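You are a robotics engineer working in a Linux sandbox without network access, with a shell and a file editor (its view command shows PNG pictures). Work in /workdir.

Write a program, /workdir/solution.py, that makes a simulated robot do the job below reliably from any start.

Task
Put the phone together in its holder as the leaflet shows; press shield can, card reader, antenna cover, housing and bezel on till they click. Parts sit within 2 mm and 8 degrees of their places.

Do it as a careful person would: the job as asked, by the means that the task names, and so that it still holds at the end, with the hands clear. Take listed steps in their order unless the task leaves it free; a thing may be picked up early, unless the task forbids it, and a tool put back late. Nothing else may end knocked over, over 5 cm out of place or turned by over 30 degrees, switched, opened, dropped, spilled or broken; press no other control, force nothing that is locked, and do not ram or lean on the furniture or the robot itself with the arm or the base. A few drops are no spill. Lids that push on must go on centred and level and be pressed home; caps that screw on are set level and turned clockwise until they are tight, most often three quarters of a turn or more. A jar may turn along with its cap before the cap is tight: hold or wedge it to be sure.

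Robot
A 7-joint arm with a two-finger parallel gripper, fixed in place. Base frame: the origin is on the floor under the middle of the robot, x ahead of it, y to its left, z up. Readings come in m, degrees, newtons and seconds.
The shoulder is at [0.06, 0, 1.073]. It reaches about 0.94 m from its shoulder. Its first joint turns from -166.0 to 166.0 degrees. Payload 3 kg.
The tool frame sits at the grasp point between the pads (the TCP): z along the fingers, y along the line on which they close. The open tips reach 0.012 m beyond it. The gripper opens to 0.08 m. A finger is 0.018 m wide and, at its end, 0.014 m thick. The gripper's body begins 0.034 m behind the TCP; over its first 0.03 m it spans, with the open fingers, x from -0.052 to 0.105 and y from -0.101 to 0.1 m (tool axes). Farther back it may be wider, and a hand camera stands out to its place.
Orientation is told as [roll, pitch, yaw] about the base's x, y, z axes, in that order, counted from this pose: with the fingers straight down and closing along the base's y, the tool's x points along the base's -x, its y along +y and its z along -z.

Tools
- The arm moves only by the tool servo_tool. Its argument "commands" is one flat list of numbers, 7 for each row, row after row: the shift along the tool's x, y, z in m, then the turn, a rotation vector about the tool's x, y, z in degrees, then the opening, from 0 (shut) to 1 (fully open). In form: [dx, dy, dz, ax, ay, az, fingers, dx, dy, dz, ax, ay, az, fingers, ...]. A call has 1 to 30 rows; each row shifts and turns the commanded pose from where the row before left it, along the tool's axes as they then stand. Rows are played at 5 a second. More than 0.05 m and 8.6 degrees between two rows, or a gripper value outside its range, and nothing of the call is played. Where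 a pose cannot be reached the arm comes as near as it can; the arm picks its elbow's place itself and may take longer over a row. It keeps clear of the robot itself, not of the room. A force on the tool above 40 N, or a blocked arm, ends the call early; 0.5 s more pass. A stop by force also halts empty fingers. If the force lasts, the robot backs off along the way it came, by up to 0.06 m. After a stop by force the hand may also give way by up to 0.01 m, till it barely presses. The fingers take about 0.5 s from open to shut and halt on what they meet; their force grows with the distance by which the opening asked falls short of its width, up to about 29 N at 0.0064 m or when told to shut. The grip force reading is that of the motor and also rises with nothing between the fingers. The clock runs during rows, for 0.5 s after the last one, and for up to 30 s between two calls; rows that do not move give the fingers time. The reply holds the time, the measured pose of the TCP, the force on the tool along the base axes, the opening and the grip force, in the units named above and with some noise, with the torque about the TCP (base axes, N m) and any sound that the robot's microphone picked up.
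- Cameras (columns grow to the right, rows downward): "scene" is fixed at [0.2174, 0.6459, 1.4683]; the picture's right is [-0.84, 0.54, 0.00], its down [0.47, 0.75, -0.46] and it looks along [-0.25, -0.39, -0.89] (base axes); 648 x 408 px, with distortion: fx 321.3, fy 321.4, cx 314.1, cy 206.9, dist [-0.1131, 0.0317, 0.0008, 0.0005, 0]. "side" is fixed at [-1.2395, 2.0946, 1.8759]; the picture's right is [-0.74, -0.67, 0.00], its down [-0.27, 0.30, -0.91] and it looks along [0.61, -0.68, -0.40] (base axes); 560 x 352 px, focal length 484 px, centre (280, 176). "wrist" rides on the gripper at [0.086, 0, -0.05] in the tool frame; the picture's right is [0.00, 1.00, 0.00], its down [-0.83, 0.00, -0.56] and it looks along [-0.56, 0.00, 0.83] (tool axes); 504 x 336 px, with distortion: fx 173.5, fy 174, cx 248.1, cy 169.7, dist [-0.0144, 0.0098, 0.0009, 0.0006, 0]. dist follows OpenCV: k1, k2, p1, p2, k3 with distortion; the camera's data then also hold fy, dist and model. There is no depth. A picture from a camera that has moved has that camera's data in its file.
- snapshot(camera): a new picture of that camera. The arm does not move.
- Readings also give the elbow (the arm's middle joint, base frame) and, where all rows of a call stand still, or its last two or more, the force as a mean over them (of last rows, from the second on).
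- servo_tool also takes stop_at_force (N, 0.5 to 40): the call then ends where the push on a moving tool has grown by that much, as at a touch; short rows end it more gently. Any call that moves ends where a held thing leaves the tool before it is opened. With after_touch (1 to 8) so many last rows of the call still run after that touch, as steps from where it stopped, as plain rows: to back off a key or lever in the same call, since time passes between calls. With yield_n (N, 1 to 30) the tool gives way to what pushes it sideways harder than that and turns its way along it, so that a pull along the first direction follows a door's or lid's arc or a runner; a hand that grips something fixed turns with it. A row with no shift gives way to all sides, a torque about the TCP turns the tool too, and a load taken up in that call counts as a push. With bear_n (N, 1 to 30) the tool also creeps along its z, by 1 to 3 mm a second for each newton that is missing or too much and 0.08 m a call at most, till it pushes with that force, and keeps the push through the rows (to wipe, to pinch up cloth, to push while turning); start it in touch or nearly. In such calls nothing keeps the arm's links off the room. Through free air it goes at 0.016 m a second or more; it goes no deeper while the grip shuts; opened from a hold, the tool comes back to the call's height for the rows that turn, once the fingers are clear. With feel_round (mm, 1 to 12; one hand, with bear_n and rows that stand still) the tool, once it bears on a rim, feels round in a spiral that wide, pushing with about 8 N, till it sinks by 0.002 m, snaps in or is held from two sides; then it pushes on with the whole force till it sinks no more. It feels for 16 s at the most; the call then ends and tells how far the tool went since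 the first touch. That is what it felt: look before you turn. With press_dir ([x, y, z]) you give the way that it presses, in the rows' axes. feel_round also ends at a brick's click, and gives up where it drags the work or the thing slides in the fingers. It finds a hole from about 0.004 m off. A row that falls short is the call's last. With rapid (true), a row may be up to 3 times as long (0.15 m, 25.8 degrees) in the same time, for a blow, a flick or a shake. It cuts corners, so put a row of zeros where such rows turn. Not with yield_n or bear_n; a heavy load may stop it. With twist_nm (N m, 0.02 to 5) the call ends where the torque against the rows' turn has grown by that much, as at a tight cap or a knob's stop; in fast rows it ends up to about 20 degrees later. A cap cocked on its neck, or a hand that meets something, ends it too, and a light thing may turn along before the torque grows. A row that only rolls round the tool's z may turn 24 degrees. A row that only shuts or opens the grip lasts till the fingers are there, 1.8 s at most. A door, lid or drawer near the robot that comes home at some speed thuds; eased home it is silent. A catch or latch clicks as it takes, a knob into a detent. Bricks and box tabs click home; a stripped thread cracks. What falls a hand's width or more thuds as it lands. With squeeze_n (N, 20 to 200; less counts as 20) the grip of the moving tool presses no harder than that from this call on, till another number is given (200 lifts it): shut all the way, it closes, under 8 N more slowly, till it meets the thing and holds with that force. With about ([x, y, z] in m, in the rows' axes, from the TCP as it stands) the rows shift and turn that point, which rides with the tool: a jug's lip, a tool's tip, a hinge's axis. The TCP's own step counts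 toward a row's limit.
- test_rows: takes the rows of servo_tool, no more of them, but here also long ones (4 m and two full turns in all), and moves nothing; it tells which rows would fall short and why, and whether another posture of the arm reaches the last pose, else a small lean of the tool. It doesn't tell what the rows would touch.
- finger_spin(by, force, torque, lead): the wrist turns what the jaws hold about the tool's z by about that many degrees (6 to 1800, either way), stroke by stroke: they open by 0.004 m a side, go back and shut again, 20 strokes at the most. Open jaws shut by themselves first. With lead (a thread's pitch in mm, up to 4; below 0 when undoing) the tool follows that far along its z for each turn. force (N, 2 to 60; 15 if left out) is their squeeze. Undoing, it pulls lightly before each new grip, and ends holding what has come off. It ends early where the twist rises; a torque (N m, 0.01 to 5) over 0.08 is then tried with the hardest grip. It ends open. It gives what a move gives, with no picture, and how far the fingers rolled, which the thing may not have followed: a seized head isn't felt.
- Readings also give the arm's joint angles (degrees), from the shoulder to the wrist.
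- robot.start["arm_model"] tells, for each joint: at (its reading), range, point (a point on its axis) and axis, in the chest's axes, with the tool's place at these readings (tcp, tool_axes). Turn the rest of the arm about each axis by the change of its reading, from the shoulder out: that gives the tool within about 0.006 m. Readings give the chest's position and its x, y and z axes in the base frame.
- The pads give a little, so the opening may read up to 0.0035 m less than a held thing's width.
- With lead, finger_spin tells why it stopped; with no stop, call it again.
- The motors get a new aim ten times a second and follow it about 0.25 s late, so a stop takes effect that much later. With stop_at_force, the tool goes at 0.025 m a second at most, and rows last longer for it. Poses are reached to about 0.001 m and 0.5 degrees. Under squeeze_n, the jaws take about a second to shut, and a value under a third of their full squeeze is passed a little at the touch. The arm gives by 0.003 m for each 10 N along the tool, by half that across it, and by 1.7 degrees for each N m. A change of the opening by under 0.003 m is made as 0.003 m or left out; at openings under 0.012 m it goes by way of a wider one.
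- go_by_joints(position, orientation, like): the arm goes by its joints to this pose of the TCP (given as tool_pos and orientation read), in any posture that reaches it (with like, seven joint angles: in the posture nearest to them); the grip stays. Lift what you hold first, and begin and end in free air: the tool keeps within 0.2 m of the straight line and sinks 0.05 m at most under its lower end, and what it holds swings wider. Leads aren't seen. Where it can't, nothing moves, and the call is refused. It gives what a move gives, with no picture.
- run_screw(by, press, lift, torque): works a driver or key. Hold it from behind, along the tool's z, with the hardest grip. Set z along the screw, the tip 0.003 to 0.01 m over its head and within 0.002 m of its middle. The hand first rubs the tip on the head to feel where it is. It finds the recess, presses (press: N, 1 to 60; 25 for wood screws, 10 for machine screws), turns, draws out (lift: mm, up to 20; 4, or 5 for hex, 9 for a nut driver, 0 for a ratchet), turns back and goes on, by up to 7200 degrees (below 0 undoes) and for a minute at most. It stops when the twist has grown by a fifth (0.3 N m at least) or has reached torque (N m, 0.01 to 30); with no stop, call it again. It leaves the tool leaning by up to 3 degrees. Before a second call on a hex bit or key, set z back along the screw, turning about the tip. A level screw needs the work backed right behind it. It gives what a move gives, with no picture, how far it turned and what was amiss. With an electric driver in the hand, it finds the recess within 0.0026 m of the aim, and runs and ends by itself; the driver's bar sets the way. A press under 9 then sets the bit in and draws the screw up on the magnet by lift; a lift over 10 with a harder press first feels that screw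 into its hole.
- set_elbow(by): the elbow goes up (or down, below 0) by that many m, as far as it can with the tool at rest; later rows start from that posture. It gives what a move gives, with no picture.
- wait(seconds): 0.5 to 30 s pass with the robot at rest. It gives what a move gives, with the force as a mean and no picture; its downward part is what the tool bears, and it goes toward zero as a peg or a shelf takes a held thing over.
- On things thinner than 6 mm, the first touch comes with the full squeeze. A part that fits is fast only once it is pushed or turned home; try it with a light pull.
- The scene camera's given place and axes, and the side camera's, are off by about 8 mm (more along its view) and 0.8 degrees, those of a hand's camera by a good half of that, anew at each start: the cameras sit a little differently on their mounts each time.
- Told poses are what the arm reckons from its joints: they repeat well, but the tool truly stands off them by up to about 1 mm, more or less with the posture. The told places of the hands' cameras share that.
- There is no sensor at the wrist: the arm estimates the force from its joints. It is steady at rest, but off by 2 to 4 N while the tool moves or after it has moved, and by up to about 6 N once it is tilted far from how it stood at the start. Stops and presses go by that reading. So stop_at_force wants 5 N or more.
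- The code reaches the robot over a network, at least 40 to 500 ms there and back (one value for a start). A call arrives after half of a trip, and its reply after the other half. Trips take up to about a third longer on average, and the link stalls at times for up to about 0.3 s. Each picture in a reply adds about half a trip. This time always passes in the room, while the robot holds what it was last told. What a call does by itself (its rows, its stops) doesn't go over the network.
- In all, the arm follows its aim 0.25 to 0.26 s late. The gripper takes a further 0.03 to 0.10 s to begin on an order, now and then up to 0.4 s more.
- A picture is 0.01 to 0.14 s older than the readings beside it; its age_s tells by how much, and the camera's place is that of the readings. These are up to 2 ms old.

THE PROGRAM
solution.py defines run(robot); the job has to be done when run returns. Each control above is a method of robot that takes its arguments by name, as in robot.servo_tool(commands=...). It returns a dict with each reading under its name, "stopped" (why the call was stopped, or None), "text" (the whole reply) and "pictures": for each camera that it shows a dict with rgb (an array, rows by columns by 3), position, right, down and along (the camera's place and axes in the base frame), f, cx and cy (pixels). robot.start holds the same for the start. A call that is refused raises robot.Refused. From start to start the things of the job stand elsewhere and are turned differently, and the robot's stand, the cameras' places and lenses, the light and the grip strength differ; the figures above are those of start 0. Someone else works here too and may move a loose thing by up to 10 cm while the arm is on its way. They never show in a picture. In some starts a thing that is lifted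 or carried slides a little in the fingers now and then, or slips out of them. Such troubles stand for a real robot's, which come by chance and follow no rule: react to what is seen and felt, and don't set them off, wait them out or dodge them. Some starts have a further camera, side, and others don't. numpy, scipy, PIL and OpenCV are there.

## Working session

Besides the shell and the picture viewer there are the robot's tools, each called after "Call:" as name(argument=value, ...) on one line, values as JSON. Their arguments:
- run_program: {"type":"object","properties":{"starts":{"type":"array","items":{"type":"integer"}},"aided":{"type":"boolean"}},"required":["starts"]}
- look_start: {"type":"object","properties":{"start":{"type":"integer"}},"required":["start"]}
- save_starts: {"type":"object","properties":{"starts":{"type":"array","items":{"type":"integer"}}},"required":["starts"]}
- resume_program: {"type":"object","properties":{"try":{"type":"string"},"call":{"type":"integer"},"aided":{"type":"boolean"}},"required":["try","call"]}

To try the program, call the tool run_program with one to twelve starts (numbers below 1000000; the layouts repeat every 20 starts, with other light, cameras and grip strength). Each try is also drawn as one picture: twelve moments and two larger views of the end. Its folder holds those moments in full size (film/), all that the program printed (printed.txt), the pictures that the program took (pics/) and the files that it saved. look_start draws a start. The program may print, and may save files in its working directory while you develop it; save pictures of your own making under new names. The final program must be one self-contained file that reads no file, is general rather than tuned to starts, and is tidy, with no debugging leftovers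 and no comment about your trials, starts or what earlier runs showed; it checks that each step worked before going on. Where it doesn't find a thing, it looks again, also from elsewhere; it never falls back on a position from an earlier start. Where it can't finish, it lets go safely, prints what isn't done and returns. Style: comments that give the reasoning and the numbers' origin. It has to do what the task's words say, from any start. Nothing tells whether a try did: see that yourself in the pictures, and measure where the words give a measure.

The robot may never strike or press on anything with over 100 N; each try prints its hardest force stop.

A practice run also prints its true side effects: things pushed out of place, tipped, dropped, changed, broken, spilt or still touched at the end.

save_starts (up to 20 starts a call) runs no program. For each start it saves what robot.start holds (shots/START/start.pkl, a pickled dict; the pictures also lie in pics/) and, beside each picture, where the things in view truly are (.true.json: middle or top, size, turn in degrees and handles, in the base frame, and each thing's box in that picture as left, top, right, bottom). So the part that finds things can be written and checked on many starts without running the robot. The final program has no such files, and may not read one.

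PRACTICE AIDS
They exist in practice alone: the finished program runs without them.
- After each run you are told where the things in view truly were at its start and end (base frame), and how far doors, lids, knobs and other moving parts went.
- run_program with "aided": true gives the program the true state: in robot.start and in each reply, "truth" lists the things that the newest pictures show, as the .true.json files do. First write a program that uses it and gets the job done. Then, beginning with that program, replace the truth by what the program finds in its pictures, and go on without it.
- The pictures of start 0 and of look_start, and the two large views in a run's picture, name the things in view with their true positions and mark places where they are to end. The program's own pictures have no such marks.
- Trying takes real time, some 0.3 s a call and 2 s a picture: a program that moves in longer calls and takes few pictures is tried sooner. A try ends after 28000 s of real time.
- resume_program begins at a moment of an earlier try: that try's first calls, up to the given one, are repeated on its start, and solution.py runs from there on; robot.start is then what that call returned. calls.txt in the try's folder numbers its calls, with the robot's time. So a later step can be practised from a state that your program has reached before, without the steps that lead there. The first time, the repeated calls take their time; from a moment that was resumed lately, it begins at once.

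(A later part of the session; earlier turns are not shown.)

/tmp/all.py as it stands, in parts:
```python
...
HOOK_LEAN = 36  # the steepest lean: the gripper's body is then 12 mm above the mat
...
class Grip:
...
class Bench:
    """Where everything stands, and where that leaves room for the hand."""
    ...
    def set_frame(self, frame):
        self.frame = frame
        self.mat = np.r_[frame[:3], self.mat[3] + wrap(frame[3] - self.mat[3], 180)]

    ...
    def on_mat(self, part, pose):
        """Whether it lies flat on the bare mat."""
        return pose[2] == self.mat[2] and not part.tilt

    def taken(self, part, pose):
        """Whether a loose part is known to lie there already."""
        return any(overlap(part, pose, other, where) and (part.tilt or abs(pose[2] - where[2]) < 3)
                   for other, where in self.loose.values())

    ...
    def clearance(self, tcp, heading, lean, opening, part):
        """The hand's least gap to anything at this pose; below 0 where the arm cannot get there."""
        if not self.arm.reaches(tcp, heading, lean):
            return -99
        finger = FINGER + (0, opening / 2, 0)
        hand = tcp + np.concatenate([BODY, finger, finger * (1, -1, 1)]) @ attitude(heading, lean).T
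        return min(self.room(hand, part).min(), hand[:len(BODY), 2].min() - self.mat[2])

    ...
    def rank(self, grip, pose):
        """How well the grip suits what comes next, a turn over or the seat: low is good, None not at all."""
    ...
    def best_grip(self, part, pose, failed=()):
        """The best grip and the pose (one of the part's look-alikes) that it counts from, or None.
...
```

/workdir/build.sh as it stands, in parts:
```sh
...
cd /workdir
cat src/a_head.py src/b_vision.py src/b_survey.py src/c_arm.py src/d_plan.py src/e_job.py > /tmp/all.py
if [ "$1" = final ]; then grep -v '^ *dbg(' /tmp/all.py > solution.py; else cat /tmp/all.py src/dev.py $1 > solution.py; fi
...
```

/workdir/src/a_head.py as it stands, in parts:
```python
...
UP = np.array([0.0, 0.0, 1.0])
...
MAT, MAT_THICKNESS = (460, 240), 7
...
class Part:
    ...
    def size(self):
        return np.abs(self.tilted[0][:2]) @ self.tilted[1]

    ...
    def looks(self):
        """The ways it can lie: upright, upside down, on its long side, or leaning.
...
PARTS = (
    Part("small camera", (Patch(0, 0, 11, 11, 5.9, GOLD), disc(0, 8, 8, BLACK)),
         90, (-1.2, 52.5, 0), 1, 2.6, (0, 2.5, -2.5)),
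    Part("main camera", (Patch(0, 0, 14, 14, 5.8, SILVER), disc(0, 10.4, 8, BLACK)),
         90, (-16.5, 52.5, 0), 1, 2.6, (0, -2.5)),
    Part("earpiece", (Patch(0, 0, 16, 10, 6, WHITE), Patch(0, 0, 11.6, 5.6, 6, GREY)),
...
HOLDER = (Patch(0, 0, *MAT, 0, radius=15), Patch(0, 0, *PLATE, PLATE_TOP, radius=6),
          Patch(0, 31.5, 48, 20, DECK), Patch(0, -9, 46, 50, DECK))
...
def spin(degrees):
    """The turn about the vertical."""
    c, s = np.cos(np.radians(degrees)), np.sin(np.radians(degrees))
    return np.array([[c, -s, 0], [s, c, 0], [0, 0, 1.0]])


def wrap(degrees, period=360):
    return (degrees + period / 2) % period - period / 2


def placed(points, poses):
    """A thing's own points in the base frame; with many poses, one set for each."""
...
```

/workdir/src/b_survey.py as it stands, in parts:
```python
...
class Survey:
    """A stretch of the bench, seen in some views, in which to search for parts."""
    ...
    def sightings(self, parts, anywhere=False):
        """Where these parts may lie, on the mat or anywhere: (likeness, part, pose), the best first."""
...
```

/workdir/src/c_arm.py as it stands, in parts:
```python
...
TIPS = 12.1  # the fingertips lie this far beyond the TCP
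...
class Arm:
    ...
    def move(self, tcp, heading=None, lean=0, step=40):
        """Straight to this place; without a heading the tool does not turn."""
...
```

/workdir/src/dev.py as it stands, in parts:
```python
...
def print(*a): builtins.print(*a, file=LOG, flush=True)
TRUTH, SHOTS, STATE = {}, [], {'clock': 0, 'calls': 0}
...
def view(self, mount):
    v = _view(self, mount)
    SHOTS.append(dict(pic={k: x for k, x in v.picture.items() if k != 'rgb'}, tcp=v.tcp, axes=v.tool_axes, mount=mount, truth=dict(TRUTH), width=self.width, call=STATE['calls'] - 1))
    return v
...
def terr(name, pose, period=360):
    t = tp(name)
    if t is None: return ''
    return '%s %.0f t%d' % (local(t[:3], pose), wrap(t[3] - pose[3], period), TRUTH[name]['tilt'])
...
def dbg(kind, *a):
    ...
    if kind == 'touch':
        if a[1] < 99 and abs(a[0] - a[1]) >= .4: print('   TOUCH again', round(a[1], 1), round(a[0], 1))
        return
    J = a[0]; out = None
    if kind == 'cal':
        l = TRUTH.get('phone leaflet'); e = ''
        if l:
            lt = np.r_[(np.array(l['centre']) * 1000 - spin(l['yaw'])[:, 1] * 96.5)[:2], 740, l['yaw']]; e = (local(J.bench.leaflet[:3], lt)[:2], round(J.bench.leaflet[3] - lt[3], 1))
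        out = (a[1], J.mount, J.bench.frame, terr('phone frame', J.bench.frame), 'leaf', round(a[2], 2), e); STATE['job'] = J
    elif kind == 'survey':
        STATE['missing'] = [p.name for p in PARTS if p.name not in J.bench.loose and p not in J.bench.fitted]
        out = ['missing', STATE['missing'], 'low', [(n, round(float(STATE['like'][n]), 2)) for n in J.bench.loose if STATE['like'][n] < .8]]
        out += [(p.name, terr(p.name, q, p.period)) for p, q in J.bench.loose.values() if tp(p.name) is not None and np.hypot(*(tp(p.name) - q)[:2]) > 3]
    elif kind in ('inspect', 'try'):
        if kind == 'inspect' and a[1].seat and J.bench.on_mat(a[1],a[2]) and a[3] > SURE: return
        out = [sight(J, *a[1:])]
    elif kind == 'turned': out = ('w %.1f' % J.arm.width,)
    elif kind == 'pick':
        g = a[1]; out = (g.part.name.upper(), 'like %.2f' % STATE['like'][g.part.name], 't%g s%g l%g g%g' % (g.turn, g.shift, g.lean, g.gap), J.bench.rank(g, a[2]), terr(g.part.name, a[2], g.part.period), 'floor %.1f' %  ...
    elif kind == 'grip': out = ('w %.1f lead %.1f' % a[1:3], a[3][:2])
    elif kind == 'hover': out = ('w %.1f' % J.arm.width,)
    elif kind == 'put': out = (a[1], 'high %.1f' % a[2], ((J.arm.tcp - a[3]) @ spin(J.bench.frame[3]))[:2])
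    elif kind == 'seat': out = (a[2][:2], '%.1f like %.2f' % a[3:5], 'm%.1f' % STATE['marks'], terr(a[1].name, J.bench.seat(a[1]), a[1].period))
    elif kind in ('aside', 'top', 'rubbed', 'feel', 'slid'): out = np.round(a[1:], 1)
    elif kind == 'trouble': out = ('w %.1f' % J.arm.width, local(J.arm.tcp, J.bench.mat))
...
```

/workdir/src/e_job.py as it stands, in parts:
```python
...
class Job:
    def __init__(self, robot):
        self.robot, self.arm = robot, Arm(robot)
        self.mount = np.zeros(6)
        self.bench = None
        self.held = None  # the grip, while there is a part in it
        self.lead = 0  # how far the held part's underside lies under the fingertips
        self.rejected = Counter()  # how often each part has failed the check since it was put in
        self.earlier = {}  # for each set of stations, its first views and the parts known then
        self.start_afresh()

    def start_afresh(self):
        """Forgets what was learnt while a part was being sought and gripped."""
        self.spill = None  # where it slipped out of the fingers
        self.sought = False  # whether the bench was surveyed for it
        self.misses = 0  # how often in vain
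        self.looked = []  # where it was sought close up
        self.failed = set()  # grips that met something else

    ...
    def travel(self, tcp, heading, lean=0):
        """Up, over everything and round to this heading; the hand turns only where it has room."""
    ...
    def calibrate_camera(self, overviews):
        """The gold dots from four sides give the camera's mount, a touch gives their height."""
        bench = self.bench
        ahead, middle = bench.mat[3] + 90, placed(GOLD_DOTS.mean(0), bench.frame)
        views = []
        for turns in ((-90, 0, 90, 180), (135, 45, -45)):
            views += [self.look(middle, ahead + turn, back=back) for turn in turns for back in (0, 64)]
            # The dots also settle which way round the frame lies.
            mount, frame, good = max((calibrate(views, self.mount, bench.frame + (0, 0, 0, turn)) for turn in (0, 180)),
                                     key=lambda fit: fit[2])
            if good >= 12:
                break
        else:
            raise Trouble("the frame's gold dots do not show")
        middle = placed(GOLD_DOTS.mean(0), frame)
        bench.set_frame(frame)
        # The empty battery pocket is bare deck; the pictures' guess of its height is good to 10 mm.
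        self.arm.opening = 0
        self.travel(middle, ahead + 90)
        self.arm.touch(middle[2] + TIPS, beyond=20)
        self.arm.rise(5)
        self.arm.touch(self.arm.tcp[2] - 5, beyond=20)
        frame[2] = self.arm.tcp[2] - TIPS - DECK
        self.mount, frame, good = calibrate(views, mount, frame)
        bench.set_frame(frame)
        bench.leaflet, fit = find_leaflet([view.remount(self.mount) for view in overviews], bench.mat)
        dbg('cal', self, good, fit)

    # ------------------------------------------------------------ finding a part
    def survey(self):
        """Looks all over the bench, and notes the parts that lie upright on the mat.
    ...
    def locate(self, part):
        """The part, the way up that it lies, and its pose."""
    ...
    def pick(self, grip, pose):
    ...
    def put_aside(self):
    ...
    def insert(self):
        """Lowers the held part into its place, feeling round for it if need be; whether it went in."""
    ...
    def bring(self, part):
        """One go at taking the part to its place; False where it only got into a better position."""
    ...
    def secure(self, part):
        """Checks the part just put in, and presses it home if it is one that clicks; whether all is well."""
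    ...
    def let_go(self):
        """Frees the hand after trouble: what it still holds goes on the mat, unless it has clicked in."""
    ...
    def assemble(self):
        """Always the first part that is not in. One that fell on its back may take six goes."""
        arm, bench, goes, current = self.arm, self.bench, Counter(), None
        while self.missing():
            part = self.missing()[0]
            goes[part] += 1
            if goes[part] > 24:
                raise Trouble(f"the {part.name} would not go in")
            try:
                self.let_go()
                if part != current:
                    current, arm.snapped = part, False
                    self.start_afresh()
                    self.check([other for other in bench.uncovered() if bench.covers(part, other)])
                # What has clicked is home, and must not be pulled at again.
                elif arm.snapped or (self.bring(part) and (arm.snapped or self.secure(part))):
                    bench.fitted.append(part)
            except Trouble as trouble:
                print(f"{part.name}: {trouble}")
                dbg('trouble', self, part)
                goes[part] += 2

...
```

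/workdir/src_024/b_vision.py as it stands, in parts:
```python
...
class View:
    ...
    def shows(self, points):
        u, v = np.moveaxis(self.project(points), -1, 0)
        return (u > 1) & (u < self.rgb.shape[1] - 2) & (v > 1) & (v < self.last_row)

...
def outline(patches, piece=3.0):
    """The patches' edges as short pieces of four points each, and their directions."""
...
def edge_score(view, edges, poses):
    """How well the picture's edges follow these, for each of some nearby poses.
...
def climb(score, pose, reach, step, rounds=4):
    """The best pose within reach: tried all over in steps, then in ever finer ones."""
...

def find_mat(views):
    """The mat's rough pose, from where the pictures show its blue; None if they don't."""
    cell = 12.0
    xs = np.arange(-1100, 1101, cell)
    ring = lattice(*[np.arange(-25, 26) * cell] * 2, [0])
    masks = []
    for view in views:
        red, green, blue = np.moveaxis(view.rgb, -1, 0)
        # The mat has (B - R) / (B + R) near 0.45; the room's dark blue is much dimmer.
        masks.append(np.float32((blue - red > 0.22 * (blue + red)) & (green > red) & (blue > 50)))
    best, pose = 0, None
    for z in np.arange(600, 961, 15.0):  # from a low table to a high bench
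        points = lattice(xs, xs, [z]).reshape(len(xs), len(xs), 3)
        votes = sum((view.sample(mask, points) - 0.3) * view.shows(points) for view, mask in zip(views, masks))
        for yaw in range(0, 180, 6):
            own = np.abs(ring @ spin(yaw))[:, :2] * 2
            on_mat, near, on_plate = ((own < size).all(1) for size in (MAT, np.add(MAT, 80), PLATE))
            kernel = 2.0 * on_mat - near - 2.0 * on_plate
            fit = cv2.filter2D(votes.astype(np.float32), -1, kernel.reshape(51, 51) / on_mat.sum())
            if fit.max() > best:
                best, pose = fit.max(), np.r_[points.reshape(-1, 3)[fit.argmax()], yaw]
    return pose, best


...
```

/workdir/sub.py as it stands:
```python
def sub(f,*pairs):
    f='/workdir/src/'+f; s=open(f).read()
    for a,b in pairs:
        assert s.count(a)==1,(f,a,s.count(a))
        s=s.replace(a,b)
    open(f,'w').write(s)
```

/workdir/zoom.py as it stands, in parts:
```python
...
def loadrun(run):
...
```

```bash
cd /workdir; cat > /tmp/p.py <<'E'
import sys; sys.path.insert(0,'/workdir')
from sub import sub
sub('b_vision.py',
('''def find_mat(views):''','''def fit_plate(views, pose):
    """The pose near this one of the holder's plate, whose dark outline shows against the mat."""
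    points, directions = outline(HOLDER[1:2], 8)
    shown = [view.shows(placed(points, pose)).all(1) for view in views]
    return climb(lambda poses: sum(edge_score(view, (points[seen], directions[seen]), poses) for view, seen in zip(views, shown)),
                 pose, (10, 10, 0, 3), (1, 1, 1, 0.6))[0]


def find_mat(views):'''))
sub('e_job.py',
('''        self.bench = None
''','''        self.bench = None
        self.off_plate = None  # the frame's pose less that of the holder's plate
'''),
('''        dbg('cal', self, good, fit)
''','''        self.off_plate = frame - self.plate()
        dbg('cal', self, good, fit)

    def plate(self):
        bench = self.bench
        ahead = min(bench.mat[3] + np.array([0, 180]), key=lambda heading: abs(wrap(heading - self.arm.heading)))
        return fit_plate([self.look(bench.frame, ahead + turn, 90) for turn in (0, 180)], bench.frame)

    def follow_holder(self):
        """The mat is loose, and turning or sliding a part can shift it by a few mm with all that is on it."""
        bench = self.bench
        shift = self.plate() + self.off_plate - bench.frame
        bench.set_frame(bench.frame + shift)
        bench.loose = {name: (part, pose + shift) for name, (part, pose) in bench.loose.items()}
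        dbg('follow', self, shift)
'''),
('''                # What has clicked is home, and must not be pulled at again.
                elif arm.snapped or (self.bring(part) and (arm.snapped or self.secure(part))):
                    bench.fitted.append(part)
''','''                # What has clicked is home, and must not be pulled at again.
                elif arm.snapped or (self.bring(part) and (arm.snapped or self.secure(part))):
                    bench.fitted.append(part)
'''),
('''                self.let_go()
                if part != current:''','''                self.let_go()
                if goes[part] > 2:
                    self.follow_holder()
                if part != current:'''),
)
sub('dev.py',("    elif kind == 'turned'","    elif kind == 'follow': out = (np.round(a[1] @ np.eye(4), 1)[[0, 1, 3]], terr('phone frame', J.bench.frame))\n    elif kind == 'turned'"),
("'leaf', round(a[2], 2), e)","J.off_plate, 'leaf', round(a[2], 2), e)"))
E
python /tmp/p.py; cat > x4.py <<'E'

# ---- development only: practises turning parts over
import os
STATE['cap']=1500
VAR={'v':0}
def hook_path(self, grip):
    part=grip.part; v=VAR['v']
    radius=max(6, part.size[1] - part.height / 2 - 1); drop=4+0.6*part.height
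    angles=np.radians(np.arange(30,151,15))
    if v:
        drop+=3; angles=np.linspace(np.radians(30),np.arccos(max(-.87,-(5+radius/6)/radius)),8)
    if v==2:
        radius=max(6,radius-VAR['extra'])
    arc = np.c_[radius * np.cos(angles) - 7, 0 * angles, TIPS + np.maximum(2, radius * np.sin(angles) - drop)]
    arc = np.r_[[arc[0] + (6, 0, 0)], arc]
    edges = [np.r_[placed((end * MAT[0] / 2, y, 0), self.mat), self.mat[3] + 90 - 90 * end] for end in (1, -1) for y in range(-75, 61, 15)]
    def merit(edge):
        room = min(self.clearance(tcp, edge[3], 0, grip.span, part) for tcp in placed(arc, edge))
        return min(room, 10) - np.linalg.norm(edge[:3] - self.arm.tcp) / 200
    edge = max(edges, key=merit)
    return placed(arc, edge), edge[3]
Bench.hook_path=hook_path
def turn_over(self):
    arm, grip = self.arm, self.held
    length = grip.part.size[1]
    self.lead = length * np.sin(np.radians(HOOK_LEAN))
    path, heading = self.bench.hook_path(grip)
    self.travel(path[0], heading)
    arm.move(path[0] + UP * 8); VAR['F']=F=[]; f0=None
    for tcp in path:
        arm.move(tcp, step=2); f=np.array(self.robot.last['wrist_force'])@spin(heading)
        if f0 is None: f0=np.array([f[0],0,0])
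        F.append('%.0f/%.0f'%((f-f0)[0],f[2]))
    self.held = Grip(grip.part, grip.turn, -length / 2 - 6, 0, grip.gap)
Job.turn_over=turn_over
def assemble(J):
    B,A=J.bench,J.arm; J.survey(); rng=np.random.default_rng(int(abs(B.frame.sum())*1e4))
    w=np.array([1,1,1,1,1,.5,1,3,1,1,1.5,0,1.5])
    for k in rng.choice(13,12,replace=False,p=w/w.sum()):
        p=PARTS[k]; J.start_afresh(); flips=0; VAR['v']=rng.integers(3)
        for go in range(6):
            try:
                J.let_go(); look,pose=J.locate(p)
                if flips>=2 and look.seat or flips>=4: break
                was=TRUTH[p.name]['tilt']
                if look.seat and B.on_mat(look,pose):
                    if tuple(p.size)!=tuple(p.looks[1].size): pose=pose+(0,0,0,90)
                    look=p.looks[1]
                VAR['extra']=2*(VAR['v']==2 and look.size[1]>15)
                if not look.seat: look=replace(look,shifts=(look.size[1]/2-3-VAR['extra'],))
                B.loose[p.name]=look,pose
                plan=B.best_grip(look,pose,J.failed)
                if plan is None: break
                J.pick(*plan)
                if B.rank(*plan) is None or look.seat: J.put_aside(); continue
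                flips+=1; res='ok'
                try: J.turn_over(); J.put_aside(); J.look(B.loose[p.name][1],A.heading)
                except Trouble as e: res='LOST'; J.let_go()
                f=B.frame.copy(); now=TRUTH[p.name]['tilt']; J.follow_holder()
                print('FLIP v%d %s %d->%d %s moved %.1f err %s F'%(VAR['v'],p.name,was,now,res,np.hypot(*(B.frame-f)[:2]),terr('phone frame',B.frame)),*VAR['F'])
            except Trouble as e: print('trouble',e)
Job.assemble=assemble
E
./build.sh x4.py; cat > t23.py <<'E'
from t17 import *
for run in ['026_start205','026_start206','026_start209','026_start218','024_start116','026_start212','026_start219','024_start114'][int(sys.argv[1])::2]:
    S,V,fr,leaf=loadrun(run); B=Bench(None,fr); B.leaflet=leaf; T=S[23]['truth']; L={}; t0=time.time()
    U=Survey(V[10:24],B,fr,(310,170),10)
    for _ in range(2):
        for l,p,q in U.sightings([p for p in PARTS if p.name not in B.loose]):
            if l>.5 and p.name not in B.loose and not B.taken(p,q): B.loose[p.name]=p,q; L[p.name]=l
    print(run,round(time.time()-t0),len(L),np.sort(list(L.values()))[:3].round(2).tolist(),[n for n,(p,q) in B.loose.items() if np.hypot(*(np.array(T[n]['centre'][:2])*1000-q[:2]))>2.5 or abs(wrap(T[n]['yaw']-q[3],p.period))>8],flush=True)
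E
OMP_NUM_THREADS=1 timeout 570 python t23.py 0 > o0 2>&1 & OMP_NUM_THREADS=1 timeout 570 python t23.py 1 > o1 2>&1; wait; cat o0 o1
```

```text
1617 solution.py
026_start205 45 13 [0.95, 1.02, 1.22] ['camera bezel']
026_start209 48 13 [0.54, 1.3, 1.3] ['earpiece']
024_start116 48 13 [1.42, 1.47, 1.49] []
026_start219 48 13 [1.58, 1.68, 1.74] []
026_start206 44 13 [0.96, 1.19, 1.26] []
026_start218 46 13 [1.09, 1.15, 1.27] []
026_start212 46 13 [1.29, 1.42, 1.45] []
024_start114 51 13 [0.72, 1.19, 1.31] []
```

Call:
run_program(starts=[200,201,202,203,204,207,210,211], aided=true)

```text
start 200: the program ran to its end; ended at 1304 s after 600 calls; force stops 0; side effects: none; picture: runs/027_start200/film.png
truly, at the start (base frame, m): main camera middle [0.486, 0.492, 0.751], turned 83.0 degrees; small camera middle [0.343, 0.636, 0.751], turned 165.0 degrees; earpiece middle [0.364, 0.313, 0.75], turned -15.0 degrees; loudspeaker middle [0.414, 0.414, 0.75], turned 158.0 degrees; charging port middle [0.419, 0.547, 0.749], turned 136.0 degrees; haptic motor middle [0.426, 0.482, 0.75], turned -36.0 degrees; main board middle [0.13, 0.536, 0.75], turned 68.0 degrees; pouch battery middle [0.293, 0.619, 0.751], turned -45.0 degrees; shield can middle [0.523, 0.449, 0.749], turned -114.0 degrees; card reader middle [0.297, 0.376, 0.749], turned -121.0 degrees; antenna cover middle [0.199, 0.48, 0.749], turned -57.0 degrees; back housing middle [0.191, 0.636, 0.754], turned -45.0 degrees; camera bezel middle [0.399, 0.356, 0.75], turned 84.0 degrees; phone frame middle [0.322, 0.506, 0.774], turned -45.0 degrees; work tray middle [0.322, 0.506, 0.756], turned -45.0 degrees
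truly, at the end (base frame, m): main camera middle [0.485, 0.382, 0.754], turned 136.0 degrees; small camera middle [0.235, 0.538, 0.751], turned 121.0 degrees; earpiece middle [0.364, 0.313, 0.75], turned -15.0 degrees; loudspeaker middle [0.414, 0.415, 0.75], turned 158.0 degrees; charging port middle [0.419, 0.547, 0.749], turned 136.0 degrees; haptic motor middle [0.425, 0.482, 0.75], turned -36.0 degrees; main board middle [0.512, 0.361, 0.751], turned -143.0 degrees; pouch battery middle [0.293, 0.62, 0.751], turned -45.0 degrees; shield can middle [0.522, 0.449, 0.749], turned -113.0 degrees; card reader middle [0.297, 0.376, 0.749], turned -121.0 degrees; antenna cover middle [0.198, 0.48, 0.749], turned -57.0 degrees; back housing middle [0.191, 0.637, 0.754], turned -45.0 degrees; camera bezel middle [0.421, 0.342, 0.75], turned -134.0 degrees; phone frame middle [0.321, 0.506, 0.774], turned -45.0 degrees; work tray middle [0.322, 0.506, 0.756], turned -45.0 degrees; phone leaflet middle [0.456, 0.746, 0.873], turned -38.0 degrees
END 1513 s real 1293.3 s sim 601 calls

start 201: the program ran to its end; ended at 285 s after 121 calls; force stops 0; side effects: none; picture: runs/027_start201/film.png
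truly, at the start (base frame, m): main camera middle [0.429, 0.52, 0.751], turned -125.0 degrees; small camera middle [0.361, 0.528, 0.751], turned 106.0 degrees; earpiece middle [0.402, 0.484, 0.75], turned 92.0 degrees; loudspeaker middle [0.203, 0.482, 0.75], turned -54.0 degrees; charging port middle [0.398, 0.593, 0.749], turned 81.0 degrees; haptic motor middle [0.346, 0.564, 0.75], turned 30.0 degrees; main board middle [0.151, 0.525, 0.75], turned 140.0 degrees; pouch battery middle [0.23, 0.694, 0.751], turned -9.0 degrees; shield can middle [0.291, 0.395, 0.749], turned -16.0 degrees; card reader middle [0.302, 0.483, 0.749], turned 48.0 degrees; antenna cover middle [0.129, 0.597, 0.749], turned -45.0 degrees; back housing middle [0.12, 0.707, 0.754], turned -45.0 degrees; camera bezel middle [0.364, 0.435, 0.75], turned -91.0 degrees; phone frame middle [0.251, 0.576, 0.774], turned -45.0 degrees; work tray middle [0.251, 0.576, 0.756], turned -45.0 degrees
truly, at the end (base frame, m): main camera middle [0.429, 0.52, 0.751], turned -125.0 degrees; small camera middle [0.361, 0.528, 0.751], turned 106.0 degrees; earpiece middle [0.402, 0.484, 0.75], turned 92.0 degrees; loudspeaker middle [0.203, 0.482, 0.75], turned -54.0 degrees; charging port middle [0.398, 0.593, 0.749], turned 81.0 degrees; haptic motor middle [0.346, 0.564, 0.75], turned 30.0 degrees; main board middle [0.151, 0.525, 0.75], turned 140.0 degrees; pouch battery middle [0.267, 0.455, 0.751], turned 135.0 degrees; shield can middle [0.291, 0.395, 0.749], turned -16.0 degrees; card reader middle [0.302, 0.483, 0.749], turned 48.0 degrees; antenna cover middle [0.129, 0.597, 0.749], turned -45.0 degrees; back housing middle [0.12, 0.707, 0.754], turned -45.0 degrees; camera bezel middle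 [0.364, 0.435, 0.75], turned -91.0 degrees; phone frame middle [0.251, 0.576, 0.774], turned -45.0 degrees; work tray middle [0.251, 0.576, 0.756], turned -45.0 degrees; phone leaflet middle [0.539, 0.719, 0.873], turned -34.0 degrees
END 425 s real 282.6 s sim 122 calls

start 202: the program ran to its end; ended at 1531 s after 583 calls; force stops 1, the hardest at 40 N; side effects: none; picture: runs/027_start202/film.png
truly, at the start (base frame, m): main camera middle [0.64, 0.084, 0.751], turned 59.0 degrees; small camera middle [0.646, 0.223, 0.751], turned 108.0 degrees; earpiece middle [0.427, 0.033, 0.75], turned -98.0 degrees; loudspeaker middle [0.435, 0.075, 0.75], turned -139.0 degrees; charging port middle [0.596, 0.113, 0.749], turned 25.0 degrees; haptic motor middle [0.418, 0.122, 0.75], turned -177.0 degrees; main board middle [0.61, 0.357, 0.75], turned -20.0 degrees; pouch battery middle [0.592, 0.263, 0.751], turned 8.0 degrees; shield can middle [0.638, 0.18, 0.749], turned -179.0 degrees; card reader middle [0.553, 0.091, 0.749], turned -172.0 degrees; antenna cover middle [0.519, 0.292, 0.749], turned -153.0 degrees; back housing middle [0.501, 0.363, 0.754], turned 94.0 degrees; camera bezel middle [0.653, 0.036, 0.75], turned -169.0 degrees; phone frame middle [0.535, 0.18, 0.774], turned -90.0 degrees; work tray middle [0.535, 0.18, 0.756], turned -90.0 degrees
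truly, at the end (base frame, m): main camera middle [0.64, 0.086, 0.751], turned 59.0 degrees; earpiece middle [0.467, -0.027, 0.75], turned 87.0 degrees; loudspeaker middle [0.479, -0.029, 0.753], turned 177.0 degrees; charging port middle [0.596, 0.115, 0.749], turned 25.0 degrees; haptic motor middle [0.418, 0.124, 0.75], turned -176.0 degrees; main board middle [0.589, -0.07, 0.743], turned -173.0 degrees; pouch battery middle [0.592, 0.265, 0.751], turned 8.0 degrees; shield can middle [0.637, 0.182, 0.749], turned -179.0 degrees; card reader middle [0.553, 0.093, 0.749], turned -172.0 degrees; antenna cover middle [0.519, 0.294, 0.749], turned -153.0 degrees; back housing middle [0.501, 0.365, 0.754], turned 94.0 degrees; camera bezel middle [0.653, 0.038, 0.75], turned -169.0 degrees; phone frame middle [0.535, 0.182, 0.774], turned -90.0 degrees; work tray middle [0.535, 0.182, 0.756], turned -90.0 degrees; phone leaflet middle [0.811, 0.12, 0.873], turned -91.0 degrees
truly, parts that move: postal box front wall turns from 90 (shut) to 0 (open) degrees: -0 at the start, -0 to -0 on the way, -0 at the end; postal box inner wall turns from 90 (shut) to 0 (open) degrees: 0 at the start, 0 to 0 on the way, 0 at the end
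END 2369 s real 1527.2 s sim 584 calls

start 203: the program ran to its end; ended at 832 s after 373 calls; force stops 0; side effects: none; picture: runs/027_start203/film.png
truly, at the start (base frame, m): main camera middle [0.646, -0.065, 0.751], turned 127.0 degrees; small camera middle [0.571, -0.016, 0.751], turned -141.0 degrees; earpiece middle [0.654, 0.083, 0.75], turned -90.0 degrees; loudspeaker middle [0.432, 0.019, 0.75], turned -58.0 degrees; charging port middle [0.542, -0.113, 0.749], turned 88.0 degrees; haptic motor middle [0.64, 0.197, 0.75], turned 14.0 degrees; main board middle [0.509, 0.157, 0.75], turned -54.0 degrees; pouch battery middle [0.595, 0.181, 0.751], turned -90.0 degrees; shield can middle [0.519, 0.013, 0.749], turned 70.0 degrees; card reader middle [0.434, -0.111, 0.749], turned 43.0 degrees; antenna cover middle [0.463, 0.181, 0.749], turned -90.0 degrees; back housing middle [0.535, 0.265, 0.754], turned -90.0 degrees; camera bezel middle [0.447, -0.036, 0.75], turned 77.0 degrees; phone frame middle [0.535, 0.08, 0.774], turned -90.0 degrees; work tray middle [0.535, 0.08, 0.756], turned -90.0 degrees
truly, at the end (base frame, m): main camera middle [0.646, -0.065, 0.751], turned 127.0 degrees; small camera middle [0.584, -0.122, 0.751], turned 91.0 degrees; earpiece middle [0.654, 0.083, 0.75], turned -90.0 degrees; loudspeaker middle [0.432, 0.019, 0.75], turned -58.0 degrees; charging port middle [0.542, -0.113, 0.749], turned 88.0 degrees; haptic motor middle [0.64, 0.197, 0.75], turned 14.0 degrees; main board middle [0.528, -0.185, 0.743], turned 19.0 degrees; pouch battery middle [0.595, 0.181, 0.751], turned -90.0 degrees; shield can middle [0.519, 0.013, 0.749], turned 70.0 degrees; card reader middle [0.434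, -0.111, 0.749], turned 43.0 degrees; antenna cover middle [0.463, 0.181, 0.749], turned -90.0 degrees; back housing middle [0.535, 0.265, 0.754], turned -90.0 degrees; camera bezel middle [0.447, -0.036, 0.75], turned 77.0 degrees; phone frame middle [0.535, 0.08, 0.774], turned -90.0 degrees; work tray middle [0.535, 0.08, 0.756], turned -90.0 degrees; phone leaflet middle [0.818, -0.045, 0.873], turned -80.0 degrees
END 2382 s real 830.0 s sim 374 calls

start 204: the program ran to its end; ended at 1204 s after 482 calls; force stops 0; side effects: none; picture: runs/027_start204/film.png
truly, at the start (base frame, m): main camera middle [0.421, 0.401, 0.751], turned -43.0 degrees; small camera middle [0.496, 0.629, 0.751], turned 108.0 degrees; earpiece middle [0.6, 0.464, 0.75], turned -51.0 degrees; loudspeaker middle [0.561, 0.567, 0.75], turned -141.0 degrees; haptic motor middle [0.57, 0.448, 0.75], turned -78.0 degrees; main board middle [0.316, 0.521, 0.75], turned 34.0 degrees; pouch battery middle [0.427, 0.591, 0.751], turned 134.0 degrees; shield can middle [0.499, 0.433, 0.749], turned -72.0 degrees; card reader middle [0.532, 0.332, 0.749], turned -60.0 degrees; antenna cover middle [0.26, 0.555, 0.749], turned -150.0 degrees; back housing middle [0.332, 0.636, 0.754], turned -45.0 degrees; camera bezel middle [0.589, 0.535, 0.75], turned -103.0 degrees; phone frame middle [0.463, 0.506, 0.774], turned -45.0 degrees; work tray middle [0.463, 0.506, 0.756], turned -45.0 degrees
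truly, at the end (base frame, m): main camera middle [0.42, 0.401, 0.751], turned -43.0 degrees; main board middle [0.316, 0.521, 0.75], turned 34.0 degrees; pouch battery middle [0.491, 0.373, 0.751], turned 135.0 degrees; shield can middle [0.499, 0.433, 0.749], turned -72.0 degrees; card reader middle [0.587, 0.336, 0.749], turned 45.0 degrees; back housing middle [0.332, 0.637, 0.754], turned -45.0 degrees; phone frame middle [0.463, 0.506, 0.774], turned -45.0 degrees; work tray middle [0.463, 0.506, 0.756], turned -45.0 degrees
END 2619 s real 1202.6 s sim 483 calls

start 207: the program ran to its end; ended at 1532 s after 388 calls; force stops 0; side effects: none; picture: runs/027_start207/film.png
truly, at the start (base frame, m): main camera middle [0.481, 0.464, 0.751], turned -8.0 degrees; small camera middle [0.361, 0.511, 0.751], turned -116.0 degrees; earpiece middle [0.281, 0.594, 0.75], turned 47.0 degrees; loudspeaker middle [0.594, 0.587, 0.75], turned -125.0 degrees; charging port middle [0.632, 0.566, 0.749], turned -13.0 degrees; haptic motor middle [0.527, 0.628, 0.75], turned -155.0 degrees; main board middle [0.346, 0.672, 0.75], turned -45.0 degrees; pouch battery middle [0.388, 0.713, 0.751], turned 149.0 degrees; shield can middle [0.458, 0.54, 0.749], turned -114.0 degrees; card reader middle [0.559, 0.547, 0.749], turned -23.0 degrees; antenna cover middle [0.322, 0.558, 0.749], turned 151.0 degrees; back housing middle [0.297, 0.742, 0.754], turned -45.0 degrees; camera bezel middle [0.568, 0.466, 0.75], turned 57.0 degrees
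truly, at the end (base frame, m): main camera middle [0.482, 0.479, 0.751], turned -44.0 degrees; small camera middle [0.361, 0.511, 0.751], turned -116.0 degrees; earpiece middle [0.281, 0.594, 0.75], turned 47.0 degrees; loudspeaker middle [0.594, 0.587, 0.75], turned -125.0 degrees; charging port middle [0.632, 0.566, 0.749], turned -13.0 degrees; haptic motor middle [0.527, 0.628, 0.75], turned -155.0 degrees; main board middle [0.346, 0.673, 0.75], turned -45.0 degrees; pouch battery middle [0.387, 0.713, 0.751], turned 149.0 degrees; shield can middle [0.457, 0.54, 0.749], turned -114.0 degrees; card reader middle [0.559, 0.547, 0.749], turned -23.0 degrees; antenna cover middle [0.538, 0.388, 0.749], turned -131.0 degrees; back housing middle [0.297, 0.743, 0.754], turned -45.0 degrees; camera bezel middle [0.568, 0.466, 0.75], turned 57.0 degrees; phone frame middle [0.428, 0.612, 0.774], turned -45.0 degrees; work tray middle [0.428, 0.612, 0.756], turned -45.0 degrees; phone leaflet middle [0.664, 0.782, 0.873], turned -33.0 degrees
END 3251 s real 1501.5 s sim 389 calls

start 210: the program ran to its end; ended at 767 s after 377 calls; force stops 0; side effects: none; picture: runs/027_start210/film.png
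truly, at the start (base frame, m): main camera middle [0.47, 0.443, 0.751], turned 161.0 degrees; small camera middle [0.429, 0.414, 0.751], turned -145.0 degrees; earpiece middle [0.45, 0.349, 0.75], turned -142.0 degrees; loudspeaker middle [0.464, 0.298, 0.75], turned 63.0 degrees; charging port middle [0.327, 0.583, 0.749], turned 142.0 degrees; haptic motor middle [0.434, 0.479, 0.75], turned 179.0 degrees; main board middle [0.24, 0.496, 0.75], turned -45.0 degrees; pouch battery middle [0.293, 0.549, 0.751], turned -45.0 degrees; shield can middle [0.404, 0.371, 0.749], turned -9.0 degrees; card reader middle [0.493, 0.409, 0.749], turned -118.0 degrees; antenna cover middle [0.197, 0.436, 0.749], turned -78.0 degrees; back housing middle [0.191, 0.566, 0.754], turned -45.0 degrees; camera bezel middle [0.387, 0.301, 0.75], turned 56.0 degrees
truly, at the end (base frame, m): main camera middle [0.469, 0.443, 0.751], turned 161.0 degrees; small camera middle [0.434, 0.257, 0.752], turned 45.0 degrees; earpiece middle [0.45, 0.349, 0.75], turned -142.0 degrees; loudspeaker middle [0.464, 0.299, 0.75], turned 63.0 degrees; charging port middle [0.327, 0.583, 0.749], turned 142.0 degrees; haptic motor middle [0.434, 0.48, 0.75], turned 179.0 degrees; main board middle [0.528, 0.307, 0.751], turned -138.0 degrees; pouch battery middle [0.293, 0.549, 0.751], turned -45.0 degrees; shield can middle [0.404, 0.371, 0.749], turned -9.0 degrees; card reader middle [0.493, 0.41, 0.749], turned -118.0 degrees; antenna cover middle [0.196, 0.436, 0.749], turned -78.0 degrees; back housing middle [0.191, 0.566, 0.754], turned -45.0 degrees; camera bezel middle [0.387, 0.301, 0.75], turned 56.0 degrees; phone frame middle [0.322, 0.435, 0.774], turned -45.0 degrees; work tray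 middle [0.322, 0.435, 0.756], turned -45.0 degrees; phone leaflet middle [0.5, 0.642, 0.873], turned -53.0 degrees
END 948 s real 753.8 s sim 378 calls

start 211: the program ran to its end; ended at 1503 s after 654 calls; force stops 0; side effects: phone kit is still touched; ph earpiece is still touched; picture: runs/027_start211/film.png
truly, at the start (base frame, m): main camera middle [0.59, 0.455, 0.751], turned -111.0 degrees; small camera middle [0.672, 0.521, 0.751], turned -62.0 degrees; earpiece middle [0.527, 0.426, 0.75], turned -103.0 degrees; loudspeaker middle [0.569, 0.407, 0.75], turned -139.0 degrees; charging port middle [0.556, 0.466, 0.749], turned 128.0 degrees; haptic motor middle [0.677, 0.485, 0.75], turned 47.0 degrees; main board middle [0.303, 0.592, 0.75], turned 98.0 degrees; pouch battery middle [0.472, 0.643, 0.751], turned 132.0 degrees; shield can middle [0.522, 0.354, 0.749], turned 13.0 degrees; card reader middle [0.614, 0.578, 0.749], turned 89.0 degrees; antenna cover middle [0.427, 0.581, 0.749], turned 103.0 degrees; back housing middle [0.368, 0.672, 0.754], turned -45.0 degrees; camera bezel middle [0.65, 0.418, 0.75], turned -114.0 degrees
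truly, at the end (base frame, m): main camera middle [0.589, 0.456, 0.751], turned -111.0 degrees; small camera middle [0.568, 0.325, 0.751], turned 135.0 degrees; earpiece middle [0.577, 0.404, 0.763], turned 141.0 degrees; charging port middle [0.556, 0.466, 0.749], turned 128.0 degrees; haptic motor middle [0.694, 0.44, 0.75], turned 62.0 degrees; main board middle [0.303, 0.592, 0.75], turned 98.0 degrees; pouch battery middle [0.471, 0.643, 0.751], turned 132.0 degrees; shield can middle [0.521, 0.354, 0.749], turned 13.0 degrees; card reader middle [0.639, 0.465, 0.749], turned -139.0 degrees; antenna cover middle [0.427, 0.582, 0.749], turned 103.0 degrees; back housing middle [0.367, 0.672, 0.754], turned -45.0 degrees; camera bezel middle [0.649, 0.412, 0.75], turned -135.0 degrees; phone frame middle [0.498, 0.541, 0.774], turned -45.0 degrees; work tray middle [0.498, 0.541, 0.756], turned -45.0 degrees; phone leaflet middle [0.774, 0.674, 0.873], turned -37.0 degrees
END 1162 s real 1502.6 s sim 655 calls
```

```bash
cd /workdir; ls; ls runs | tail -30; grep -h FLIP runs/027_*/log.txt | cut -c1-220
```

```text
base.py
build.sh
cal1.py
cal2.npy
cal2.py
cal20.pkl
cal20b.pkl
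cal3.py
cal4.py
cal5.npy
chaos.py
data.py
ep.sh
ex1.py
ex2.py
ex3.py
ex4.py
ex5.py
ex6.py
f1.py
geo.py
k1.py
l1.py
lay.py
mkexp.py
o0
o1
o1.py
o2.py
pics
refine.py
runs
sheet.py
shots
show.py
show2.py
show3.py
solution.py
src
src_023
src_024
src_old
start0
sub.py
summ.py
sv0.pkl
sv1.pkl
t1.py
t10.py
t11.py
t12.py
t13.py
t14.py
t15.py
t16.py
t17.py
t18.py
t19.py
t2.py
t20.py
t21.py
t22.py
t23.py
t3.py
t4.py
t5.py
t6.py
t7.py
t8.py
t9.py
tr.py
v
vis0.py
x1.py
x2.py
x3.py
x4.py
z2.py
z3.py
zoom.py
023_start112
024_start106
024_start108
024_start109
024_start113
024_start114
024_start115
024_start116
024_start117
024_start118
024_start119
025_start14
026_start205
026_start206
026_start208
026_start209
026_start212
026_start215
026_start216
026_start217
026_start218
026_start219
027_start200
027_start201
027_start202
027_start203
027_start204
027_start207
027_start210
027_start211
FLIP v0 main camera 0->180 ok moved 0.2 err [-0.1  0.4 17.7] 0 t0 F 0/2 10/2 7/5 8/9 7/14 5/14 5/14 4/10 4/7 5/3
FLIP v0 main camera 180->90 ok moved 0.2 err [-0.1  0.5 17.7] -0 t0 F 0/2 8/3 12/9 4/15 -1/16 -1/16 4/19 7/14 4/11 3/10
FLIP v0 main camera 90->180 ok moved 0.1 err [-0.2  0.5 17.7] -0 t0 F 0/3 1/2 2/0 3/2 4/6 6/5 4/5 0/7 1/7 3/7
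FLIP v0 main camera 180->90 ok moved 0.2 err [ 0.   0.5 17.7] -0 t0 F 0/2 6/2 10/4 6/12 3/14 5/13 7/11 6/9 3/7 2/1
FLIP v2 camera bezel 0->180 ok moved 0.0 err [ 0.   0.5 17.7] -0 t0 F 0/4 7/0 9/8 9/8 4/12 3/9 7/6 6/5 7/4
FLIP v2 camera bezel 180->90 LOST moved 0.1 err [ 0.1  0.5 17.7] 0 t0 F 0/4 2/3 5/6 9/6 6/12 9/10
FLIP v0 main board 0->90 LOST moved 0.1 err [-0.5 -0.3 17.7] -0 t0 F 0/7 4/10 10/6 6/4 5/4
FLIP v0 pouch battery 0->180 ok moved 0.2 err [-0.1 -0.7 17.4] 0 t0 F 0/5 11/10 12/17 5/18 1/12 1/4 -0/-1 1/-0 -2/2 -0/1
FLIP v1 earpiece 0->90 LOST moved 0.5 err [ 0.8 -0.6 17.2] -0 t0 F 0/2 8/5 11/6 9/9 7/11 3/12 3/14 11/14
FLIP v1 main board 0->139 LOST moved 0.5 err [ 1.3 -0.5 17.2] -0 t0 F 0/4 4/5 9/5 9/2 7/1 5/-1 4/-2 6/-1
FLIP v1 main board 180->180 LOST moved 0.4 err [ 1.1 -0.1 17.2] -0 t0 F 0/3 6/6 13/8 9/4 7/-0 7/-3 6/-4
FLIP v1 main board 180->180 LOST moved 2.1 err [ 1.3  0.  17.2] -0 t0 F 0/4 6/7 11/8 15/8 10/7 9/3 9/-0
FLIP v1 loudspeaker 0->157 ok moved 0.3 err [ 1.5 -0.1 17.2] -0 t0 F 0/0 7/0 9/5 10/11 4/12 5/7 7/2 5/-1 6/1
FLIP v2 small camera 0->90 ok moved 0.0 err [ 0.5  0.2 18.1] -0 t0 F 0/0 7/1 9/5 9/8 4/13 1/12 2/12 4/10 6/9
FLIP v2 small camera 90->0 ok moved 0.1 err [ 0.5  0.4 18.1] -0 t0 F 0/1 -1/1 -1/1 -1/1 -1/1 0/0 0/0 0/-0 0/-0
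FLIP v2 main board 180->180 LOST moved 0.1 err [ 0.5  0.2 18.1] -0 t0 F 0/4 2/6 8/6 13/7 9/8 9/4 8/2
FLIP v0 card reader 0->180 ok moved 0.8 err [-0.8  0.  18.3] -0 t0 F 0/1 9/0 9/4 7/4 6/-0 7/-2 5/-1 5/1 3/3 4/2
FLIP v0 card reader 180->0 ok moved 0.1 err [-0.7  0.1 18.3] -0 t0 F 0/2 5/1 9/2 8/3 6/2 8/-1 8/1 5/0 3/3 2/4
FLIP v2 camera bezel 0->180 ok moved 0.1 err [-0.6  0.2 18.3] -0 t0 F 0/2 7/0 12/3 7/4 6/4 5/5 9/3 5/3 4/2
FLIP v2 camera bezel 180->180 LOST moved 0.4 err [-0.6 -0.1 18.3] -0 t0 F 0/4 5/4 11/5 9/8 10/10 8/8
FLIP v2 camera bezel 180->90 LOST moved 0.6 err [-0.1  0.2 18.3] -0 t0 F 0/3 5/2 9/5 6/9 6/10 7/9
FLIP v2 pouch battery 0->180 ok moved 0.2 err [ 0.1  0.4 18.3] -0 t0 F 0/5 11/7 14/10 9/14 5/12 1/6 1/-0 2/-1 0/0
FLIP v1 main camera 0->180 ok moved 0.2 err [-0.4  0.5 17.9] -0 t0 F 0/-1 8/1 5/4 8/9 2/10 -0/10 2/10 0/8 0/6
FLIP v1 main camera 180->0 ok moved 0.3 err [-0.3  0.8 17.9] -0 t0 F 0/-0 7/1 5/1 4/4 3/4 5/4 8/3 4/0 3/2
FLIP v2 antenna cover 0->90 LOST moved 0.2 err [-0.3  0.6 17.9] -0 t0 F 0/0 0/-2 4/-2 9/1 8/5 5/3
FLIP v0 small camera 0->180 ok moved 0.2 err [ 0.2  0.5 17.9] -0 t0 F 0/-0 8/0 8/1 8/3 8/4 8/9 9/10 8/12 -4/10 -6/6
FLIP v0 small camera 180->90 ok moved 0.0 err [ 0.2  0.5 17.9] -0 t0 F 0/-0 3/1 9/4 8/7 6/10 4/10 4/8 4/6 4/5 3/4
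FLIP v0 small camera 90->132 ok moved 0.2 err [ 0.4  0.5 17.9] -0 t0 F 0/-0 2/-2 3/-1 3/-1 3/1 7/4 7/4 8/7 8/6 8/6
FLIP v0 small camera 180->132 ok moved 0.1 err [ 0.5  0.4 17.9] -0 t0 F 0/0 5/1 7/3 7/4 6/8 5/9 5/9 6/11 6/11 7/10
FLIP v2 main board 0->90 LOST moved 0.1 err [ 0.6  0.3 17.9] -0 t0 F 0/5 3/5 8/6 9/4 8/3 2/2 1/-0
FLIP v0 camera bezel 0->180 ok moved 0.2 err [ 1.7  0.3 17.2] -0 t0 F 0/3 4/4 9/6 4/6 4/2 6/-0 3/1 4/1 3/3 2/4
FLIP v0 camera bezel 180->0 ok moved 0.1 err [ 1.7  0.3 17.2] -0 t0 F 0/4 5/4 6/7 6/7 5/6 2/3 2/3 1/3 -0/5 0/5
FLIP v1 earpiece 0->180 ok moved 0.2 err [ 1.2 -0.4 17.2] -0 t0 F 0/3 5/2 10/4 5/6 4/8 3/10 7/10 11/11 10/9
FLIP v1 earpiece 180->0 ok moved 0.0 err [ 1.2 -0.4 17.2] -0 t0 F 0/-0 6/-1 11/0 5/3 1/4 2/6 6/4 5/2 5/2
FLIP v0 haptic motor 0->180 ok moved 0.1 err [ 1.1 -0.3 17.2] -0 t0 F 0/4 5/6 11/7 5/8 4/6 6/2 7/0 5/0 3/2 2/3
FLIP v0 haptic motor 180->0 LOST moved 0.1 err [ 1.2 -0.4 17.2] -0 t0 F 0/4 4/4 10/5 6/5 5/5 5/2 7/0 2/0 1/3 2/3
FLIP v0 card reader 0->180 ok moved 0.1 err [ 1.3 -0.3 17.2] -0 t0 F 0/3 4/5 11/3 5/6 4/6 5/3 6/0 5/2 5/3 3/3
FLIP v0 card reader 180->0 ok moved 0.2 err [ 1.3 -0.4 17.2] -0 t0 F 0/2 5/3 9/6 6/7 5/6 7/4 7/2 5/3 4/5 2/6
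FLIP v0 small camera 0->90 ok moved 0.1 err [ 1.2 -0.5 17.2] -0 t0 F 0/1 5/3 10/4 7/9 7/13 5/17 1/15 -0/12 -0/9 0/6
FLIP v0 small camera 90->0 ok moved 0.2 err [ 1.4 -0.5 17.2] -0 t0 F 0/2 1/1 1/0 1/0 0/-0 0/1 1/3 2/3 3/3 3/3
FLIP v1 loudspeaker 0->180 ok moved 0.4 err [ 1.1 -0.3 17.2] -0 t0 F 0/2 6/1 9/3 6/9 4/10 3/10 6/10 6/6 8/4
```

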